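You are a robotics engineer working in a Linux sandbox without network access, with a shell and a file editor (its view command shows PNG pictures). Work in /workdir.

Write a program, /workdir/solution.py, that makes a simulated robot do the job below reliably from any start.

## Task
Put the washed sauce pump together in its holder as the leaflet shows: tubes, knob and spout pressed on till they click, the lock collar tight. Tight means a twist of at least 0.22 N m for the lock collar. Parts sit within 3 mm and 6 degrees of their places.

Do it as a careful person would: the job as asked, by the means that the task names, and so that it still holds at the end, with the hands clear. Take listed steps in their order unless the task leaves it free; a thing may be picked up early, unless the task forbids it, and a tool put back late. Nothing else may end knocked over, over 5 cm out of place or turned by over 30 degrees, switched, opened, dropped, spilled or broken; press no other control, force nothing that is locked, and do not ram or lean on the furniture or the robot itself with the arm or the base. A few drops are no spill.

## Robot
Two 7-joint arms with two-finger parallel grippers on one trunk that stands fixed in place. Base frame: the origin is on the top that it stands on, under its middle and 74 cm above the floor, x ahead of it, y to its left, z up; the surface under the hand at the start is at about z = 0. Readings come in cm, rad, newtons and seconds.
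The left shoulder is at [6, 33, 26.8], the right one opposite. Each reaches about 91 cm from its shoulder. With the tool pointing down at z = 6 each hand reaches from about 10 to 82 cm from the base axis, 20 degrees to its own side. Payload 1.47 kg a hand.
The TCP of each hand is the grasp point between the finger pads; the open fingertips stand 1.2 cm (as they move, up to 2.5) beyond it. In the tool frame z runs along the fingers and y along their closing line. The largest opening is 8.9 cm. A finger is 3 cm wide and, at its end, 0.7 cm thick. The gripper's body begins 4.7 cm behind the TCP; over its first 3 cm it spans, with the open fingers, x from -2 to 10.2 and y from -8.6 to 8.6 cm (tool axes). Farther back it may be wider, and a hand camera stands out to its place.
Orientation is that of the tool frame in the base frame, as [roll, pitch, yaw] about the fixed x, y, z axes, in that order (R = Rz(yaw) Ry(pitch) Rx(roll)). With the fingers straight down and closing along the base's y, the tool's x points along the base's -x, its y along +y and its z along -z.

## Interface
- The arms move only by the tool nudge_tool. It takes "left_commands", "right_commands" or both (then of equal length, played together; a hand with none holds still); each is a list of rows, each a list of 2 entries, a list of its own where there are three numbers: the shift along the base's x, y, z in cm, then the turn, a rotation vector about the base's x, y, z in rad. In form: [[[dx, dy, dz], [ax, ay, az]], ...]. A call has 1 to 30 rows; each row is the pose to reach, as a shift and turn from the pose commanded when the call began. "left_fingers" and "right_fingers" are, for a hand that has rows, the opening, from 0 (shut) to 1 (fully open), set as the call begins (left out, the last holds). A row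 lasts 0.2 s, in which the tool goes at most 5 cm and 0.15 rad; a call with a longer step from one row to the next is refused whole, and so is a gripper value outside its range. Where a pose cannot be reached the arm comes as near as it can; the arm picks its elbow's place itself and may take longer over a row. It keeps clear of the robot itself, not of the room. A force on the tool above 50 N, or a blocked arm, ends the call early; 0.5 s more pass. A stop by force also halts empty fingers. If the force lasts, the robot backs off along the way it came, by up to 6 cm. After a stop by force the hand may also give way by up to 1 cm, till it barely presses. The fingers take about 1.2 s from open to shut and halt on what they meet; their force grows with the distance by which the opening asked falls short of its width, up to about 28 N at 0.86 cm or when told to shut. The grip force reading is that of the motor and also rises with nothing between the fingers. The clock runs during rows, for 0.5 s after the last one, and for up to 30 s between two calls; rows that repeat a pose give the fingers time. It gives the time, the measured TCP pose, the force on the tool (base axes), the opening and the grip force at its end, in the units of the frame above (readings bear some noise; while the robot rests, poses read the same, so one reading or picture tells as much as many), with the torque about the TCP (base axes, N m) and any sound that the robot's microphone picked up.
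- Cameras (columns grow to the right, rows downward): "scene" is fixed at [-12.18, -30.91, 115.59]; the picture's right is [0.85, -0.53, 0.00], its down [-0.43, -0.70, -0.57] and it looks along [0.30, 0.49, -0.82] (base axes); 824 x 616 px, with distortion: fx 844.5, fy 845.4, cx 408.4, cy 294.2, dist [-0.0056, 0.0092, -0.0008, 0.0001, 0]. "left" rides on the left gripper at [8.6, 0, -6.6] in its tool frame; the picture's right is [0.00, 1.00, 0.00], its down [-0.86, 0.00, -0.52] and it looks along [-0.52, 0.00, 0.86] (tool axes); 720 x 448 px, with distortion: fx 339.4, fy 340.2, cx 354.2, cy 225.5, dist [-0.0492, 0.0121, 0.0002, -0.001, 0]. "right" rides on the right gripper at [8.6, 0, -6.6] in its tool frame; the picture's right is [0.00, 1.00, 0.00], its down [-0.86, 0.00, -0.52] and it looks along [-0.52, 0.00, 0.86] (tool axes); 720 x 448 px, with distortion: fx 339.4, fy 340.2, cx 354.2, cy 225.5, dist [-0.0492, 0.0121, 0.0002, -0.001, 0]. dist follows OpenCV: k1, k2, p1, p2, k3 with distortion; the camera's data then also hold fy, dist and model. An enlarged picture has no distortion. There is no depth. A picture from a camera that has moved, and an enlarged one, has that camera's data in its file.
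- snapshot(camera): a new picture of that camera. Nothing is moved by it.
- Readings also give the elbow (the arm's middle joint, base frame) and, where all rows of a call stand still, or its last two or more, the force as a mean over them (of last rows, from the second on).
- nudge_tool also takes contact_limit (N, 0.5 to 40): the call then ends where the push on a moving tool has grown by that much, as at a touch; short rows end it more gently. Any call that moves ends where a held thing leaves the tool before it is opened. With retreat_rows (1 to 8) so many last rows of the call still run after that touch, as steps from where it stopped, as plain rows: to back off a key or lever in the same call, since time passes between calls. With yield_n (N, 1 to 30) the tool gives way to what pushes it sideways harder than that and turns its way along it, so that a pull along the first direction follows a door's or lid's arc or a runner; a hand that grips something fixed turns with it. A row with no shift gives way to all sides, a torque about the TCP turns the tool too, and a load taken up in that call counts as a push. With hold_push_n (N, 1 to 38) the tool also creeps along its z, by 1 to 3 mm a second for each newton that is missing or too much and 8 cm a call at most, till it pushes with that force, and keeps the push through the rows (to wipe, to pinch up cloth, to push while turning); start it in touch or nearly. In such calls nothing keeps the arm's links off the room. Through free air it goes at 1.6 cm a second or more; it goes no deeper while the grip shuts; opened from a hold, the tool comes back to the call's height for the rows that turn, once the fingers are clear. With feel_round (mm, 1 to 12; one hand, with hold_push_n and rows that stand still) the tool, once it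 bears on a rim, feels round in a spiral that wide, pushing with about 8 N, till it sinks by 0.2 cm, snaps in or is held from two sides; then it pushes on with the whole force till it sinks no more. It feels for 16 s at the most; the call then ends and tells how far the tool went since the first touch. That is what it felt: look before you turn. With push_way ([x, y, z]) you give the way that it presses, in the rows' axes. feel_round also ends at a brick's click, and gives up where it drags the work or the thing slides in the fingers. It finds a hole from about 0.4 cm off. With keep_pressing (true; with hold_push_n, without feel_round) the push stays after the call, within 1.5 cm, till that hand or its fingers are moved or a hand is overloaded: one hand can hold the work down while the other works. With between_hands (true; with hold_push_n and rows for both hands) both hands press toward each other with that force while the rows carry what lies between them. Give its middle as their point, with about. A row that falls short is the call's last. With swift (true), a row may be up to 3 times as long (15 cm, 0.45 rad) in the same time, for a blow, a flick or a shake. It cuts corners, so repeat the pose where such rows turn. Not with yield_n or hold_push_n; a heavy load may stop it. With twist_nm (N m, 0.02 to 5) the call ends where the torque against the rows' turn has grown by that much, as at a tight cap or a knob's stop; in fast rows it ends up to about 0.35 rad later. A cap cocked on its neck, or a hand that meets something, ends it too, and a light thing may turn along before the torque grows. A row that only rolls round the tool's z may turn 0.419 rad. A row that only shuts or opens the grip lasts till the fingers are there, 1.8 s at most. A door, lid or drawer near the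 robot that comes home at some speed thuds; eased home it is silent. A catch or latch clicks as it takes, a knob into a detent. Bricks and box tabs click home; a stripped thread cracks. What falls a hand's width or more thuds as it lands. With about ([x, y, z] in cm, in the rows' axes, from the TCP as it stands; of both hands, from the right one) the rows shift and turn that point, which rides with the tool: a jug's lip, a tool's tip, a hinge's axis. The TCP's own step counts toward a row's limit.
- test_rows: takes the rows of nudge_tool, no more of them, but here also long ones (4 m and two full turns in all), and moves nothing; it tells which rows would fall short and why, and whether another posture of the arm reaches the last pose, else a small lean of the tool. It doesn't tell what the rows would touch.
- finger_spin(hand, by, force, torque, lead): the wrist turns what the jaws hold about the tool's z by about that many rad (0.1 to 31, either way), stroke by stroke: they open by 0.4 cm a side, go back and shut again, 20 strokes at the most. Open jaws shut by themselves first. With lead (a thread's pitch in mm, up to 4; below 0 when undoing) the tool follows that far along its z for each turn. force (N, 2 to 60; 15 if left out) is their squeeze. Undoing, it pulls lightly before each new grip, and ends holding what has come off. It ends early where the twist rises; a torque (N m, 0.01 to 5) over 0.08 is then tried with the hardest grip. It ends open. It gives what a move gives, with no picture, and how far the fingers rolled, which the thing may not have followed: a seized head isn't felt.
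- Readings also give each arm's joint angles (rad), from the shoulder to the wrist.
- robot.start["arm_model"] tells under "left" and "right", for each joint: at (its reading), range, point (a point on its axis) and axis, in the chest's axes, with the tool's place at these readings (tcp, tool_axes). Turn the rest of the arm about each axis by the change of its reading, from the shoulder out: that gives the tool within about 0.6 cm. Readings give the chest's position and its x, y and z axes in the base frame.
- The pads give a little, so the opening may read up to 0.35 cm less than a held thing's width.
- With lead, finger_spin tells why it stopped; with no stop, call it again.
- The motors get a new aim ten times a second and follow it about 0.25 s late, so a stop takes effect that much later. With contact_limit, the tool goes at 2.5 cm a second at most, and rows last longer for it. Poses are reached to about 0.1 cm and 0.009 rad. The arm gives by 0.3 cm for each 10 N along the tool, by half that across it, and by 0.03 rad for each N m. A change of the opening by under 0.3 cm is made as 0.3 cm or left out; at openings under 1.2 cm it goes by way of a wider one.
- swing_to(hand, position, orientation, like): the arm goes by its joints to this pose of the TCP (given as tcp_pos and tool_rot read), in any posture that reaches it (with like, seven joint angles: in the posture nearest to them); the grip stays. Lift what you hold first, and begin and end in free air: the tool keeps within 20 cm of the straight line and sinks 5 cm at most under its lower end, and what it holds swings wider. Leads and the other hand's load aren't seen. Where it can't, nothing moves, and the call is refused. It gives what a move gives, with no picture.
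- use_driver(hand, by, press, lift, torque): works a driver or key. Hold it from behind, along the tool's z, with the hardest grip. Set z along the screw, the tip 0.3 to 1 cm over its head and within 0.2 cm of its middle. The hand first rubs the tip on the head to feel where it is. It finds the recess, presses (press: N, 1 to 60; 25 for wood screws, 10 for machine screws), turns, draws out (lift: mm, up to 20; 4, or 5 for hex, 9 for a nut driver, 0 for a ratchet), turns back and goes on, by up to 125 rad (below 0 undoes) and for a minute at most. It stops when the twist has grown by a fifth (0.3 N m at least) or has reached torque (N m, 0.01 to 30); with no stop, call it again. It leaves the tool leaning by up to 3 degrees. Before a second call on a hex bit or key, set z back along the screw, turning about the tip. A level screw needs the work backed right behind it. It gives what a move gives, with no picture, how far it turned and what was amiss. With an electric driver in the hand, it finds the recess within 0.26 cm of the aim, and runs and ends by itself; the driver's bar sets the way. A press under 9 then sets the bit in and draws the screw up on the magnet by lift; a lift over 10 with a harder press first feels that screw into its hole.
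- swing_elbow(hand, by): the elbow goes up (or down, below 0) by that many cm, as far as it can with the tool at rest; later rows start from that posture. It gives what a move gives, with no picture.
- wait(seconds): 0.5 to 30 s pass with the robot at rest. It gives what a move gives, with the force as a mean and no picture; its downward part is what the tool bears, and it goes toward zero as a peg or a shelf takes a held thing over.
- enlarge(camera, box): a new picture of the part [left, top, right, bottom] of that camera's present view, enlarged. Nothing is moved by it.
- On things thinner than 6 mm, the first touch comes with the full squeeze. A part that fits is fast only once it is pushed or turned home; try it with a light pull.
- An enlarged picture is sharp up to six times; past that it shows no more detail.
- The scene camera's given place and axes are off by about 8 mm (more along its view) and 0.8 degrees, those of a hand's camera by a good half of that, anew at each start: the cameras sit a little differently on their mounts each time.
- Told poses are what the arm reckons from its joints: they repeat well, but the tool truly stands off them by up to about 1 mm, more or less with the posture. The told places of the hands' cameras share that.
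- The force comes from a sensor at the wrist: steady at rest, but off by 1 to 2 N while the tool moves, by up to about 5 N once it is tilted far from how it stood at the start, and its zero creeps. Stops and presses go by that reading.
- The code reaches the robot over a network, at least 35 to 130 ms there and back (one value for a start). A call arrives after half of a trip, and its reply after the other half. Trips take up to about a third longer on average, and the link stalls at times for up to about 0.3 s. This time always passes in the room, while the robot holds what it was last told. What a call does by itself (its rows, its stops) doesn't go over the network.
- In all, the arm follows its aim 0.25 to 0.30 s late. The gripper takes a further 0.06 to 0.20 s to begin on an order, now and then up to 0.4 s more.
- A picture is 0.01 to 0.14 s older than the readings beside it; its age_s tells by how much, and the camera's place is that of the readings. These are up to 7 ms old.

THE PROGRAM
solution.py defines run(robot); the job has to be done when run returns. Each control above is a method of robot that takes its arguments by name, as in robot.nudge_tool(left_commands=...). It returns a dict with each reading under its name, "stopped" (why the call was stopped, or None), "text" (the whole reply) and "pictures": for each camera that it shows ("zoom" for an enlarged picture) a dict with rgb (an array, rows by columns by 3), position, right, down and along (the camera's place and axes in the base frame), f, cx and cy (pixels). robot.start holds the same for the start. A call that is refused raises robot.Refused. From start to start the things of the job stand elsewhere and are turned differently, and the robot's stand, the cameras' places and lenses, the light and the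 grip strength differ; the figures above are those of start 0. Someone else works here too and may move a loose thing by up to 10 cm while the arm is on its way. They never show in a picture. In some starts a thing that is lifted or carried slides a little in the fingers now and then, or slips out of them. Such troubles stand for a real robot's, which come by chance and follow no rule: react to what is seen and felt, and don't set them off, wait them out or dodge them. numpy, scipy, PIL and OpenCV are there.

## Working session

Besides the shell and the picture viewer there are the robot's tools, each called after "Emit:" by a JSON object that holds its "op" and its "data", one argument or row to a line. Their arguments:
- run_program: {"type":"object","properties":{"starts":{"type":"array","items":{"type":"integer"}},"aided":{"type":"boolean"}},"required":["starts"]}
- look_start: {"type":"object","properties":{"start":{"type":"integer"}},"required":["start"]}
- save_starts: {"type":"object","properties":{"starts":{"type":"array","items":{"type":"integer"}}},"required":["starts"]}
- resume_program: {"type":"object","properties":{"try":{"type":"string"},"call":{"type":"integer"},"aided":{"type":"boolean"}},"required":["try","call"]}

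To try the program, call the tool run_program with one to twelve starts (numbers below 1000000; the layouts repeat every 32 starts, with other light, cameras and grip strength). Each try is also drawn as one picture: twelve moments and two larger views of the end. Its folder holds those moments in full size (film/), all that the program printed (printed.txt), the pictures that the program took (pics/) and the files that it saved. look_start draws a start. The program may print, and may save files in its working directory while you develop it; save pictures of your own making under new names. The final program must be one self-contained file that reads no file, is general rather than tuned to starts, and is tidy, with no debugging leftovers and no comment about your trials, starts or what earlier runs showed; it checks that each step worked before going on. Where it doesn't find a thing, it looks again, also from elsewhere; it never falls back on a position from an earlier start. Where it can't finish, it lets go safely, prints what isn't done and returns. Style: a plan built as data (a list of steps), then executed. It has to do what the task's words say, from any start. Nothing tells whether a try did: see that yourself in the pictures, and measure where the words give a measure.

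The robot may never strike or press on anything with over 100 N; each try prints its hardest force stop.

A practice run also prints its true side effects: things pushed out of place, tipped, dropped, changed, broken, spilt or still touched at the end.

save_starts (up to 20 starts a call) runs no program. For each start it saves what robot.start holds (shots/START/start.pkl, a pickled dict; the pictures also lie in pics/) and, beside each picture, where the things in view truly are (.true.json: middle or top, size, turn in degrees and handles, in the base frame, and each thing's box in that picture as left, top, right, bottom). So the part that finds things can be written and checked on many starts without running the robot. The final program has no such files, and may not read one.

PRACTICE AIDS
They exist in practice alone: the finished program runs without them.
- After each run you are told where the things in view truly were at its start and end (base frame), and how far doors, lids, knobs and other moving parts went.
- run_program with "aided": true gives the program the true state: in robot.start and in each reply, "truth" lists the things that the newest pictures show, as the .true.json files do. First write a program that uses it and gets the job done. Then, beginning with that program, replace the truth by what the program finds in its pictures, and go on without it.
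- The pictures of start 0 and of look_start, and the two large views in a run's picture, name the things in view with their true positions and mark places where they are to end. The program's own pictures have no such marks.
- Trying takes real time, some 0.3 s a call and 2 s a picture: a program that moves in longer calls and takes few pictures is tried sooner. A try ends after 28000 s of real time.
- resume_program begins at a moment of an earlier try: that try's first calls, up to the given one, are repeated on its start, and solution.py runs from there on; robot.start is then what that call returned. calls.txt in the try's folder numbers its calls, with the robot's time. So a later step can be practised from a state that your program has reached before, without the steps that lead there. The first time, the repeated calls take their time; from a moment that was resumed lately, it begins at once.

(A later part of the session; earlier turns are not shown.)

```bash
cd /workdir; wc -l src/*.py; cat src/a_geometry.py src/b_shapes.py src/c_arm.py
```

```text
  125 src/a_geometry.py
  256 src/b_shapes.py
  346 src/c_arm.py
  352 src/d_vision.py
  215 src/e_scene.py
  289 src/f_handling.py
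  299 src/g_building.py
   32 src/h_plan.py
 1914 total
"""Puts the sauce pump together in its holder.

The job is the list PLAN at the end of the file.  Things are found by fitting their known
shapes to the hand cameras' pictures, grasps and ways are checked against a height map of
what was found, and every step is checked before the next one begins.
Lengths are in cm, angles in rad, forces in N; poses are 4 x 4 matrices in the base frame.
"""
import itertools
from dataclasses import dataclass

import cv2
import numpy as np
from scipy.spatial import ConvexHull, cKDTree
from scipy.spatial.transform import Rotation

cv2.setNumThreads(1)
UP = np.array([0.0, 0.0, 1.0])
RANDOM = np.random.default_rng(0)
ROUND = np.radians(np.arange(0, 360, 15))


class Trouble(Exception):
    """A try at something did not work."""


# ---------------------------------------------------------------- poses

def unit(v):
    v = np.asarray(v)
    return v / (np.sqrt(np.einsum("...k,...k", v, v))[..., None] + 1e-9)


def rotation(vector):
    return Rotation.from_rotvec(np.reshape(vector, (-1, 3))).as_matrix().reshape(np.shape(vector) + (3,))


def turn_between(A, B):
    """The rotation vector that takes the orientation of A to that of B."""
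    return Rotation.from_matrix(B[..., :3, :3] @ np.swapaxes(A[..., :3, :3], -1, -2)).as_rotvec()


def pose(position=(0, 0, 0), axes=np.eye(3)):
    position, axes = np.asarray(position, float), np.asarray(axes, float)
    T = np.zeros(np.broadcast_shapes(position.shape[:-1], axes.shape[:-2]) + (4, 4))
    T[..., :3, :3], T[..., :3, 3], T[..., 3, 3] = axes, position, 1
    return T


def inverse(T):
    return np.linalg.inv(T)


def apply(T, points):
    """Points (m, 3) under one pose or under a stack of poses."""
    return points @ np.swapaxes(T[..., :3, :3], -1, -2) + T[..., None, :3, 3]


def local(T, points):
    """Points in the frame of a pose."""
    return (points - T[:3, 3]) @ T[:3, :3]


def shifted(T, shift):
    return pose(T[..., :3, 3] + shift, T[..., :3, :3])


def turned(T, vector, about):
    """The pose turned by a rotation vector about a point."""
    R = rotation(vector)
    return pose(about + (R @ (T[..., :3, 3] - about)[..., None])[..., 0], R @ T[..., :3, :3])


def spin(angle):
    return rotation(np.multiply.outer(angle, UP))


def downward(yaw):
    """Tool axes with the fingers straight down and the camera toward the azimuth yaw."""
    return spin(yaw) @ np.diag([1.0, -1.0, -1.0])


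def wrap(angle):
    return (angle + np.pi) % (2 * np.pi) - np.pi


def azimuth(v):
    return np.arctan2(v[..., 1], v[..., 0])


def lean(T):
    """The angle between a pose's z axis and the vertical."""
    return np.arccos(np.clip(T[..., 2, 2], -1, 1))


def tipping(a, b):
    """The shortest rotation vector from the direction a to the direction b."""
    return unit(np.cross(a, b) + [1e-7, 0, 0]) * np.arccos(np.clip(np.sum(a * b, -1, keepdims=True), -1, 1))


def steps(a, b, spacing):
    return np.linspace(a, b, 1 + max(1, int(np.ceil(np.linalg.norm(np.subtract(b, a)) / spacing))))


def middles(a, b, spacing):
    marks = steps(a, b, spacing)
    return (marks[1:] + marks[:-1]) / 2


def circle(radius, spacing):
    """Unit vectors round z, as many as put points of that radius `spacing` apart."""
    angle = middles(0, 2 * np.pi, min(spacing / max(radius, 1e-3), 0.4))
    return np.c_[np.cos(angle), np.sin(angle), 0 * angle]


def largest(v):
    return np.maximum(np.maximum(v[..., 0], v[..., 1]), v[..., 2])


def scatter(points, count):
    """So many of the points, spread evenly."""
    chosen, apart = [], np.linalg.norm(points - points.mean(0), axis=1)
    for k in range(count):
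        chosen.append(points[apart.argmax()])
        apart = np.minimum(apart if k else np.inf, np.linalg.norm(points - chosen[-1], axis=1))
    return np.array(chosen)


# ---------------------------------------------------------------- shapes

EDGE_SPACING = 0.3
MARCH = middles(0, 1, 0.05)[:, None]      # where a ray is sampled on its way through a solid's box


class Lathe:
    """A body of revolution round z, given as rows of (z, outer radius, bore radius)."""

    def __init__(self, rows, colour=None, frame=pose()):
        self.z, self.outer, self.bore = np.array(rows, float).T
        self.z = self.z + 1e-6 * np.arange(len(rows))
        self.colour, self.frame = colour, frame
        reach = self.outer.max()
        self.low, self.high = np.array([-reach, -reach, self.z[0]]), np.array([reach, reach, self.z[-1]])
        loop = np.r_[np.c_[self.outer, self.z], np.c_[self.bore, self.z][::-1]]
        self.loop = loop[np.linalg.norm(loop - np.roll(loop, 1, 0), axis=1) > 1e-3]

    def depth(self, p):
        """Positive inside the body."""
        r, z = np.hypot(p[..., 0], p[..., 1]), p[..., 2]
        bore = np.interp(z, self.z, self.bore)
        return np.minimum.reduce([np.interp(z, self.z, self.outer) - r, np.where(bore > 0, r - bore, 1),
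                                  z - self.z[0], self.z[-1] - z])

    def skin(self, spacing):
        """Points of the surface and their normals."""
        found = []
        for a, b in zip(self.loop, np.roll(self.loop, -1, 0)):
            dr, dz = unit(b - a)
            for r, z in steps(a, b, spacing) if a[0] + b[0] > 0 else ():
                out = circle(r, spacing)
                found.append(np.stack([r * out + z * UP, dz * out - dr * UP], 1))
        return np.concatenate(found)

    def creases(self):
        """Points of the sharp edges: place, tangent and the normals of the two faces."""
        found = []
        for a, (r, z), b in zip(np.roll(self.loop, 1, 0), self.loop, np.roll(self.loop, -1, 0)):
            before, after = unit([r, z] - a), unit(b - [r, z])
            if r > 0 and before @ after < 0.85 and before[0] * after[1] > before[1] * after[0]:
                out = circle(r, EDGE_SPACING)
                found.append(np.stack([r * out + z * UP, np.cross(UP, out), before[1] * out - before[0] * UP,
                                       after[1] * out - after[0] * UP], 1))
        return found

    def limbs(self):
        """Points of the axis where the wall is a cylinder: place, axis and signed radius."""
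        return [(*z * UP, *UP, side * r) for r, r1, z0, z1 in zip(self.outer, self.outer[1:], self.z, self.z[1:])
                if r == r1 and z1 - z0 > 0.5 for z in middles(z0, z1, EDGE_SPACING) for side in (-1, 1)]


class Ball(Lathe):
    def __init__(self, radius, colour):
        angle = np.linspace(0, np.pi, 13)
        super().__init__(np.c_[radius * (1 - np.cos(angle)), radius * np.sin(angle).round(6), 0 * angle], colour)
        self.radius = radius

    def limbs(self):
        return [(*self.radius * UP, *way, self.radius) for way in circle(self.radius, EDGE_SPACING / 2)]


class Block:
    """A box between two corners, with round holes (x, radius) along z."""

    def __init__(self, low, high, colour=None, frame=pose(), holes=()):
        self.low, self.high = np.minimum(low, high).astype(float), np.maximum(low, high).astype(float)
        self.colour, self.frame, self.holes = colour, frame, holes

    def depth(self, p):
        walls = [np.hypot(p[..., 0] - x, p[..., 1]) - r for x, r in self.holes]
        return np.minimum.reduce([-largest(np.maximum(self.low - p, p - self.high))] + walls)

    def skin(self, spacing):
        found = []
        for k, (side, corner) in itertools.product(range(3), ((-1, self.low), (1, self.high))):
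            marks = [[corner[k]] if j == k else steps(self.low[j], self.high[j], spacing) for j in range(3)]
            p = np.stack(np.meshgrid(*marks), -1).reshape(-1, 3)
            found.append(np.stack([p, 0 * p + side * np.eye(3)[k]], 1)[self.depth(p) > -1e-6])
        return np.concatenate(found)

    def creases(self):
        found, axes, ends = [], np.eye(3), {-1: self.low, 1: self.high}
        for (i, j, k), a, b in itertools.product(((0, 1, 2), (1, 2, 0), (2, 0, 1)), ends, ends):
            along = middles(self.low[k], self.high[k], max(1.5 * EDGE_SPACING, np.ptp([self.low[k], self.high[k]]) / 40))
            p = ends[a][i] * axes[i] + ends[b][j] * axes[j] + np.outer(along, axes[k])
            found.append(np.stack(np.broadcast_arrays(p, axes[k], a * axes[i], b * axes[j]), 1))
        for (x, r), side in itertools.product(self.holes, ends):
            out = circle(r, EDGE_SPACING)
            p = r * out + [x, 0, ends[side][2]]
            found.append(np.stack(np.broadcast_arrays(p, np.cross(UP, out), -out, side * UP), 1))
        return found

    def limbs(self):
        return []


class Shape:
    """A rigid thing made of solids."""

    def __init__(self, *solids):
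        self.solids, self.skins = solids, {}
        creases, limbs = [np.zeros((0, 4, 3))], [np.zeros((0, 7))]
        for solid in solids:
            R, p = solid.frame[:3, :3], solid.frame[:3, 3]
            creases += [crease @ R.T + np.outer([1, 0, 0, 0], p) for crease in solid.creases()]
            limb = np.reshape(solid.limbs(), (-1, 7))
            limbs.append(np.c_[limb[:, :3] @ R.T + p, limb[:, 3:6] @ R.T, limb[:, 6]])
        self.creases, self.limbs = (RANDOM.permutation(np.concatenate(found)).astype(np.float32)
                                    for found in (creases, limbs))
        self.edge_count = len(self.creases) + len(self.limbs)
        self.paints = [(s.colour, RANDOM.choice(apply(s.frame, s.skin(0.3)[:, 0]), 18).astype(np.float32))
                       for s in solids if s.colour]
        self.middle = (self.skin(1.0).min(0) + self.skin(1.0).max(0)) / 2
        self.reach = np.linalg.norm(self.skin(1.0) - self.middle, axis=1).max()

    def skin(self, spacing):
        """Points of the surface."""
        if spacing not in self.skins:
            self.skins[spacing] = np.concatenate([apply(s.frame, s.skin(spacing)[:, 0]) for s in self.solids])
        return self.skins[spacing]

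    def depth(self, p):
        return np.max([s.depth(local(s.frame, p)) for s in self.solids], 0)

    def outline(self, eye, count=np.inf):
        """So many edge points as seen from eyes (n, 3): places, tangents and whether they face the eye."""
        share = min(1, count / self.edge_count)
        crease, limb = (points[:round(share * len(points))] for points in (self.creases, self.limbs))
        faces = [eye @ crease[:, k].T - np.sum(crease[:, 0] * crease[:, k], 1) for k in (2, 3)]
        sight = eye[:, None] - limb[:, :3]
        across = np.cross(limb[:, 3:6], sight)
        apart = np.sqrt(np.einsum("ijk,ijk->ij", across, across))[..., None] + 1e-6
        across, sight = across / apart, unit(sight)
        rim = limb[:, :3] + limb[:, 6:] * across * (1 + np.minimum(0.5 * (limb[:, 6:] / apart) ** 2, 0.03))
        places = np.concatenate([np.broadcast_to(crease[:, 0], (len(eye), len(crease), 3)), rim], 1)
        tangents = np.concatenate([np.broadcast_to(crease[:, 1], (len(eye), len(crease), 3)),
                                   np.cross(sight, across)], 1)
        return places, tangents, np.c_[np.maximum(*faces) > 0, np.ones(rim.shape[:2], bool)]

    def trace(self, eye, rays, limit=np.inf):
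        """How many of their lengths rays from the eye go until they meet this shape."""
        met = np.full(len(rays), np.inf)
        for solid in self.solids:
            start, ways = local(solid.frame, eye), rays @ solid.frame[:3, :3] + 1e-9
            a, b = (solid.low - start) / ways, (solid.high - start) / ways
            enter, leave = largest(np.minimum(a, b)).clip(0), -largest(-np.maximum(a, b)).clip(-limit)
            hit = np.flatnonzero(leave > enter)
            if len(hit):
                along = enter[hit] + MARCH * (leave - enter)[hit]
                inside = solid.depth(start + along[..., None] * ways[hit]) > 0.025
                met[hit] = np.minimum(met[hit], np.where(inside, along, np.inf).min(0))
        return met


def post(x, y, rows, colour=None):
    return Lathe(rows, colour, pose((x, y, 0)))


def rod(start, end, radius, colour=None):
    way = np.subtract(end, start)
    return Lathe([(0, radius, 0), (np.linalg.norm(way), radius, 0)], colour,
                 pose(start, rotation(tipping(UP, unit(way)))))


# A part's frame lies in the middle of its lower end, with z up as it is built in.  The
# station's frame lies on the table under the foot's middle, with y toward the rack.
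BIG, SMALL = (0.0, 2.0), (0.0, -3.0)
RACK = 0.8         # the height of the rack's top
LEAFLET_FACE = pose(axes=rotation([0, np.radians(20), 0]))
SHAPES = {
    "ball": Shape(Ball(0.65, "red")),
    "barrel": Shape(Lathe([(0, 1.8, 1.5), (7.7, 1.8, 1.5), (7.7, 2.2, 1.5), (7.9, 2.2, 1.5), (7.9, 1.8, 1.5),
                           (9.9, 1.8, 1.5)], "steel")),
    "tube": Shape(Lathe([(0, 1.4, 1.15), (2.0, 1.4, 1.15), (2.5, 0.8, 0.6), (7.6, 0.8, 0.6), (7.6, 1.2, 0.6),
                         (7.9, 1.2, 0.6), (7.9, 0.8, 0.6), (12, 0.8, 0.6)], "steel")),
    "spring": Shape(Lathe([(0, 1.2, 1.03), (4.5, 1.2, 1.03)], "coil")),
    "plunger": Shape(Lathe([(0, 1.0, 0), (0.2, 1.45, 0), (1.2, 1.45, 0)], "yellow"),
                     Lathe([(1.2, 0.5, 0), (9.85, 0.5, 0), (10, 0.36, 0)], "steel")),
    "cover": Shape(Block((-6, -2.8, 0), (6, 2.8, 0.8), "black", holes=((-2, 1.88), (3, 0.88)))),
    "collar": Shape(Lathe([(0, 2.3, 1.85), (1.3, 2.3, 1.85), (1.3, 2.3, 0.6), (1.7, 2.3, 0.6)], "steel")),
    "ring": Shape(Lathe([(0, 1.3, 0.57), (1.2, 1.3, 0.57)], "green")),
    "knob": Shape(Lathe([(0, 1.1, 0.5), (1.6, 1.1, 0.5), (1.6, 1.9, 0), (2.5, 1.9, 0), (2.74, 1.3, 0),
                         (2.9, 0, 0)], "red")),
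    "spout": Shape(Lathe([(0, 1.4, 0.85), (1.5, 1.4, 0.85), (1.5, 1.4, 0), (2.78, 1.4, 0), (3.1, 1.1, 0)], "black"),
                   rod((1.4, 0, 2.2), (5.7, 0, 2.2), 0.45, "steel"), rod((5.7, 0, 2.2), (6.7, 0, 1.05), 0.45, "steel")),
    "foot": Shape(Block((-2.47, -4.93, 0.4), (2.47, 4.93, 2.5)),
                  post(*BIG, [(2.6, 1.44, 0.83), (3.98, 1.44, 0.83), (4.1, 1.33, 0.83)]),
                  post(*SMALL, [(2.6, 1.09, 0.83), (3.98, 1.09, 0.83), (4.1, 0.97, 0.83)])),
    "station": Shape(Block((-4.05, -7.05, 0), (4.05, 7.05, 0.4), "blue"),
                     Block((-3.05, -5.55, 0.4), (3.05, 5.55, 1.8), "blue"),
                     Block((-7.5, 12.5, 0), (17.5, 27.5, 0.8), "blue"),
                     post(6.5, 16, [(0.8, 1.9, 1.55), (2.3, 1.9, 1.55)]), post(6.5, 24, [(0.8, 0.65, 0), (2.3, 0.65, 0)]),
                     post(14.5, 16, [(0.8, 1.1, 0), (2.3, 1.1, 0)]), post(14.5, 24, [(0.8, 1.1, 0), (2.3, 1.1, 0)]),
                     Block((9.6, 4, 0), (16.4, 5, 1.3)), Block((9.6, -5, 0), (16.4, -4, 1.3)),
                     Block((12.1, -4, 0), (13.9, 4, 0.25))),
    "plates": Shape(Block((-4.04, -7.05, 0), (4.04, 7.05, 0.2), "blue"), Block((-7.5, 12.5, 0), (17.5, 27.5, 0.66), "blue")),
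    "neighbour": Shape(Block((-9, -52, 0), (19, -40, 3.2))),
< truncated lines 336-432 >
... """The name of the fingers' shape at an opening."""
    name = f"fingers {width}"
    if name not in SHAPES:
        SHAPES[name] = Shape(*sum(finger_blocks(width), []))
    return name


class Hand:
    """Points of the gripper at an opening, and of what it holds, in the tool frame."""

    def __init__(self, width, load=np.zeros((0, 3))):
        near, far = finger_blocks(width)
        self.fingers = np.concatenate([block.skin(0.45)[:, 0] for block in near])
        self.body = np.concatenate([block.skin(1.4)[:, 0] for block in (*far, *HAND_BODY)])
        self.bulk = np.concatenate([self.body, load] + [block.skin(1.4)[:, 0] for block in near])

    def clears(self, relief, tools, margin):
        """For each tool pose, whether the gripper can come straight down to it with this margin."""
        fits = relief.gap(apply(tools, self.fingers), margin) > 0.14
        fits[fits] = relief.gap(apply(tools[fits], self.body), margin + 0.6) > 0.4 + margin / 2
        return fits


class Arm:
    """One arm: its kinematics, its readings and its moves."""

    def __init__(self, rig, side):
        self.rig, self.side = rig, side
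        model, chest = rig.readings["arm_model"][side], np.array(rig.readings["chest position"])
        self.at, (self.lowest, self.highest) = np.array(model["at"]), np.array(model["range"]).T
        self.pivots, self.axes = np.array(model["point"]) + chest, unit(model["axis"])
        self.crosses = np.cross(np.eye(3), self.axes[:, None])
        self.tcp = pose(model["tcp"] + chest, Rotation.from_matrix(np.transpose(model["tool_axes"])).as_matrix())
        self.shoulder = self.pivots[0]
        self.sign = np.sign(self.shoulder[1])
        link = LINK_BALLS[:, 0].astype(int)
        stretched = inverse(self.frames(np.zeros((1, 7)))[0, link])
        centres = apply(stretched, (self.shoulder + LINK_BALLS[:, 1:4] * [1, self.sign, 1])[:, None])[:, 0]
        self.centres = np.r_[centres, apply(self.tcp, HAND_BALLS[:, :3])]
        self.link, self.radii = np.r_[link, [8] * len(HAND_BALLS)], np.r_[LINK_BALLS[:, 4], HAND_BALLS[:, 3]]
        self.pairs = np.nonzero(self.link[:, None] + 3 <= self.link)
        self.aim = self.tool        # the pose last commanded
        self.load = None            # the thing held, with its pose in the tool frame
        self.load_width = 0.0

    # -- readings

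    def read(self, name):
        return np.array(self.rig.readings[f"{self.side}_{name}"])

    @property
    def tool(self):
        return pose(self.read("tcp_pos"), Rotation.from_euler("xyz", self.read("tool_rot")).as_matrix())

    @property
    def joints(self):
        return self.read("joint angles")

    @property
    def width(self):
        return float(self.read("grip_width"))

    @property
    def held(self):
        """The thing in the hand, with its pose in the base frame."""
        return Thing(self.load.kind, self.tool @ self.load.T)

    @property
    def load_gone(self):
        return self.load is not None and self.width < self.load_width - 0.35

    @property
    def hand(self):
        return Hand(self.width, self.load.points(1.0)) if self.load else Hand(self.width)

    # -- kinematics

    def frames(self, q):
        """For postures (n, 7), how the base and each link have moved from the model's posture."""
        angle = (q - self.at)[..., None, None]
        R = np.eye(3) + np.sin(angle) * self.crosses + (1 - np.cos(angle)) * (self.crosses @ self.crosses)
        moves = pose(self.pivots - (R @ self.pivots[..., None])[..., 0], R)
        frames = np.tile(np.eye(4), (len(q), 8, 1, 1))
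        for j in range(7):
            frames[:, j + 1] = frames[:, j] @ moves[:, j]
        return frames

    def solve(self, goals, q, rounds):
        """Postures near q for tool poses, and whether they reach them."""
        for _ in range(rounds):
            frames = self.frames(q)
            tool, R = frames[:, 7] @ self.tcp, frames[:, :7, :3, :3]
            axes = (R @ self.axes[..., None])[..., 0]
            pivots = (R @ self.pivots[..., None])[..., 0] + frames[:, :7, :3, 3]
            error = np.c_[(goals[..., :3, 3] - tool[:, :3, 3]) / 30, turn_between(tool, goals)]
            J = np.concatenate([np.cross(axes, tool[:, None, :3, 3] - pivots) / 30, axes], 2)
            change = (J @ np.linalg.solve(np.swapaxes(J, 1, 2) @ J + 5e-4 * np.eye(6), error[..., None]))[..., 0]
            change /= np.maximum(1, np.abs(change).max(1, keepdims=True) / 0.6)
            q = np.clip(q + change, self.lowest + 0.06, self.highest - 0.06)
        return q, np.linalg.norm(error, axis=1) < 5e-3

    def balls(self, q):
        frames = self.frames(q)[:, np.minimum(self.link, 7)]
        return (frames[..., :3, :3] @ self.centres[..., None])[..., 0] + frames[..., :3, 3]

    def room(self, q, relief):
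        """For postures, the least distance of the arm from itself, the rest of the robot and the things."""
        balls, (i, j) = self.balls(q), self.pairs
        own = np.linalg.norm(balls[:, i] - balls[:, j], axis=2) - self.radii[i] - self.radii[j]
        others, radii = self.rig.balls_beside(self)
        beside = np.linalg.norm(balls[:, 6:, None] - others, axis=3) - self.radii[6:, None] - radii
        links = (self.link > 1) & (self.link < 8)
        above = balls[:, links, 2] - self.radii[links] - relief.top(balls[:, links], 6.0)
        return np.minimum.reduce([own.min(1), beside.min((1, 2)), above.min(1)])

    def polar(self, tools):
        """Tool poses as distance from the shoulder, azimuth, height, roll and a vector of tilt."""
        out, tilt = tools[:, :3, 3] - self.shoulder, tipping(-UP, tools[:, :3, 2])
        around = azimuth(out)
        roll = wrap(azimuth((rotation(-tilt) @ tools[:, :3, :1])[..., 0]) - around)
        return np.c_[np.hypot(out[:, 0], out[:, 1]), around, tools[:, 2, 3], roll,
                     (spin(-around) @ tilt[..., None])[..., 0]]

    def from_polar(self, k):
        places = self.shoulder * [1, 1, 0] + np.c_[k[:, 0] * np.cos(k[:, 1]), k[:, 0] * np.sin(k[:, 1]), k[:, 2]]
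        return pose(places, spin(k[:, 1]) @ rotation(k[:, 4:]) @ downward(k[:, 3]))

    def present_polar(self):
        """The commanded pose in polar form, with the roll counted as the wrist is wound."""
        k, wound = self.polar(self.aim[None])[0], self.sign * self.joints[6]
        k[3] = wound + wrap(k[3] - wound)
        return k

    def gates(self, k):
        """For polar poses, the like ones high over the table, and the plain postures there."""
        hang = max(0, self.load.points(1.0)[:, 2].max() - 2.5) if self.load else 0
        gates = np.clip(k, [29, -3, GATE + hang, -2.7, 0, 0, 0], [42, 3, GATE + hang, 2.7, 0, 0, 0])
        seeds = [0, -0.5, 0, 2.2, 0, 1.35, 0] + self.sign * gates[:, [1, 0, 0, 0, 0, 0, 3]] * [-1, 0, 0, 0, 0, 0, 1]
        return gates, self.solve(self.from_polar(gates), seeds, 4)[0]

    def approaches(self, goals, relief):
        """For tool poses, what it costs to reach them from their gates, and the postures in which that ends."""
        ends = self.polar(goals)
        gates, q = self.gates(ends)
        for part in (0.2, 0.4, 0.6, 0.8, 0.9):
            q = self.solve(self.from_polar(gates + part * (ends - gates)), q, 2)[0]
        q, good = self.solve(goals, q, 5)
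        room, slack = self.room(q, relief), np.minimum(q - self.lowest, self.highest - q)
        cost = 0.6 * (4 - room).clip(0) + 4 * (0.35 - slack).clip(0).sum(1) + 3 * (0.4 - q[:, 5]).clip(0)
        return np.where(good & (room > 0.8) & (q[:, 5] > 0.15), cost, np.inf), q

    def follow(self, path, relief):
        """The posture in which the arm would end a path of tool poses, or None if it cannot follow."""
        passed = [self.joints]
        for goal in path:
            q, good = self.solve(goal[None], passed[-1][None], 4)
            if not good[0] or np.abs(q[0] - passed[-1]).max() > 0.7:
                return None
            passed.append(q[0])
        room = self.room(np.array(passed), relief)
        return passed[-1] if room.min() > min(0.5, room[0] - 0.5) else None

    # -- paths

    def line(self, start, *ends):
        """Tool poses a row apart along straight lines."""
        path = []
        for end in ends:
            shift, turn = end[:3, 3] - start[:3, 3], turn_between(start, end)
            parts = steps(0, 1, 1 / max(np.linalg.norm(shift) / 3.5, np.linalg.norm(turn) / 0.13, 1))[1:, None]
            path.extend(pose(start[:3, 3] + parts * shift, rotation(parts * turn) @ start[:3, :3]))
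            start = end
        return path

    def crossing(self, end, relief, floor):
        """A path to a polar pose: up, round the shoulder over everything and no lower than floor, and down."""
        start = self.present_polar()
        change = end - start
        rows = max(np.linalg.norm([change[0], change[1] * max(start[0], end[0]), change[2]]) / 3.5,
                   (np.hypot(change[1] + change[3], np.linalg.norm(change[4:]))
                    + abs(change[1]) * max(np.linalg.norm(start[4:]), np.linalg.norm(end[4:]))) / 0.13, 1)
        arc = self.from_polar(start + steps(0, 1, 1 / rows)[:, None] * change)
        goal, points = arc[-1].copy(), apply(arc, self.hand.bulk)
        needed = arc[:, 2, 3] + np.maximum(2 - relief.gap(points, 2.6), floor - points[..., 2].min(1))
        rising, falling = np.maximum.accumulate(needed), np.maximum.accumulate(needed[::-1])[::-1]
        apart = np.abs(np.arange(len(arc))[:, None] - np.arange(len(arc))).clip(1) - 1
        arc[:, 2, 3] = np.maximum(arc[:, 2, 3], (np.minimum(rising, falling) - 2.0 * apart).max(1))
        return self.line(self.aim, *arc, goal)

    # -- moves

    def rows(self, path):
        path = np.array(path)
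        return np.stack([path[:, :3, 3] - self.aim[:3, 3], turn_between(self.aim, path)], 1).tolist()

    def can_run(self, path):
        path = path[::-1][::1 + (len(path) - 1) // 30][::-1]
        try:
            reply = self.rig.robot.test_rows(**{f"{self.side}_commands": self.rows(path)})
        except self.rig.robot.Refused:
            return False
        return "every row is in reach" in reply["text"]

    def run(self, path, width=None, **options):
        """Plays tool poses as rows; gives the reason if they were stopped."""
        if width is not None:
            options[f"{self.side}_fingers"] = float(np.clip(width / WIDEST, 0, 1))
        for first in range(0, len(path), 30):
            part = path[first:first + 30]
            reply = self.rig.call("nudge_tool", **{f"{self.side}_commands": self.rows(part)}, **options)
            stopped = reply["stopped"] or (any("out of reach" in name for name in reply) and "out of reach")
            self.aim = self.tool if stopped else part[-1]
            self.check_load()
            if stopped:
                return stopped
        return None

    def move(self, *ends, **options):
        return self.run(self.line(self.aim, *ends), **options)

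    def travel(self, path):
        """Plays a path through free air."""
        stopped = self.run(path)
        if stopped:
            raise Trouble(f"the {self.side} arm was stopped: {stopped}")

    def check_load(self):
        if self.load_gone:
            raise Trouble(f"the {self.load.kind} left the fingers")

    def fingers(self, width):
        self.run([self.aim], width)

    def settle(self, goal):
        """Takes out most of what the tool stands aside of a pose."""
        error = (goal - self.tool)[:3, 3]
        if np.linalg.norm(error[:2]) > 0.08:
            self.move(shifted(self.aim, 0.55 * error))

    def sink(self, goal, stride, limit):
        """Goes to a pose in short rows, up to a touch; gives the reason if it was stopped."""
        return self.run(list(pose(steps(self.aim[:3, 3], goal[:3, 3], stride)[1:], goal[:3, :3])), contact_limit=limit)

    def rise(self, height):
        if height > 0.1:
            self.move(shifted(self.aim, height * UP))

    def cross(self, end, relief, onward=(), floor=0.0, like=None):
        """Goes to a polar pose if the arm can go on from there, and would end in a posture like the given one."""
        path = self.crossing(end, relief, floor)
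        q = self.follow([*path, *onward], relief)
        if q is None or (like is not None and np.abs(q - like).max() > (1.5 if self.load else 0.75)) or not self.can_run([*path, *onward]):
            return False
        self.travel(path)
        return True

    def go(self, goal, relief, then=(), floor=0.0, opening=None):
        """Takes the tool to a pose from which it can go on through the poses `then`; False if it cannot."""
        (cost,), (q,) = self.approaches(np.array([goal, *then][-1:]), relief)
        if opening is not None and abs(opening - self.width) > 0.2:
            self.rise(floor + 2.5 - self.aim[2, 3])
            self.fingers(opening)
        end, onward = self.polar(goal[None])[0], self.line(goal, *then)
        return cost < np.inf and (self.cross(end, relief, onward, floor, q)
                                  or (self.swing(end, relief) and self.cross(end, relief, onward, floor)))

    def swing(self, end, relief):
        """Rises and goes by the joints to the gate of a polar pose; False if that is not safe or not possible."""
        (here, there), (_, q) = self.gates(np.array([self.present_polar(), end]))
        if not self.cross(here, relief):
            return False
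        tools = self.frames(np.linspace(self.joints, q, 25))[:, 7] @ self.tcp
        if relief.gap(apply(tools, self.hand.bulk), 2.6).min() < 1.5:
            return False
        goal = self.from_polar(there[None])[0]
        try:
            reply = self.rig.call("swing_to", hand=self.side, position=goal[:3, 3].tolist(), like=q.tolist(),
                                  orientation=Rotation.from_matrix(goal[:3, :3]).as_euler("xyz").tolist())
        except Trouble:
            return False
        self.aim = self.tool if reply["stopped"] else goal
        self.check_load()
        return not reply["stopped"]


class Rig:
    """The robot with its latest readings."""

    def __init__(self, robot):
        self.robot, self.readings = robot, dict(robot.start)
        self.left, self.right = Arm(self, "left"), Arm(self, "right")
        self.first_pictures, self.heard = robot.start["pictures"], []

    def call(self, name, **arguments):
        try:
            reply = getattr(self.robot, name)(**arguments)
        except self.robot.Refused as refusal:
            raise Trouble(f"{name} was refused: {refusal}") from None
        self.readings.update(reply)
        self.heard.append(str(reply.get("heard") or ""))
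        return reply

    def balls_beside(self, arm):
        """Centres and radii of balls round the other arm and the pole."""
        other = self.right if arm is self.left else self.left
        return np.r_[other.balls(other.joints[None])[0], POLE_BALLS[:, :3]], np.r_[other.radii, POLE_BALLS[:, 3]]
```

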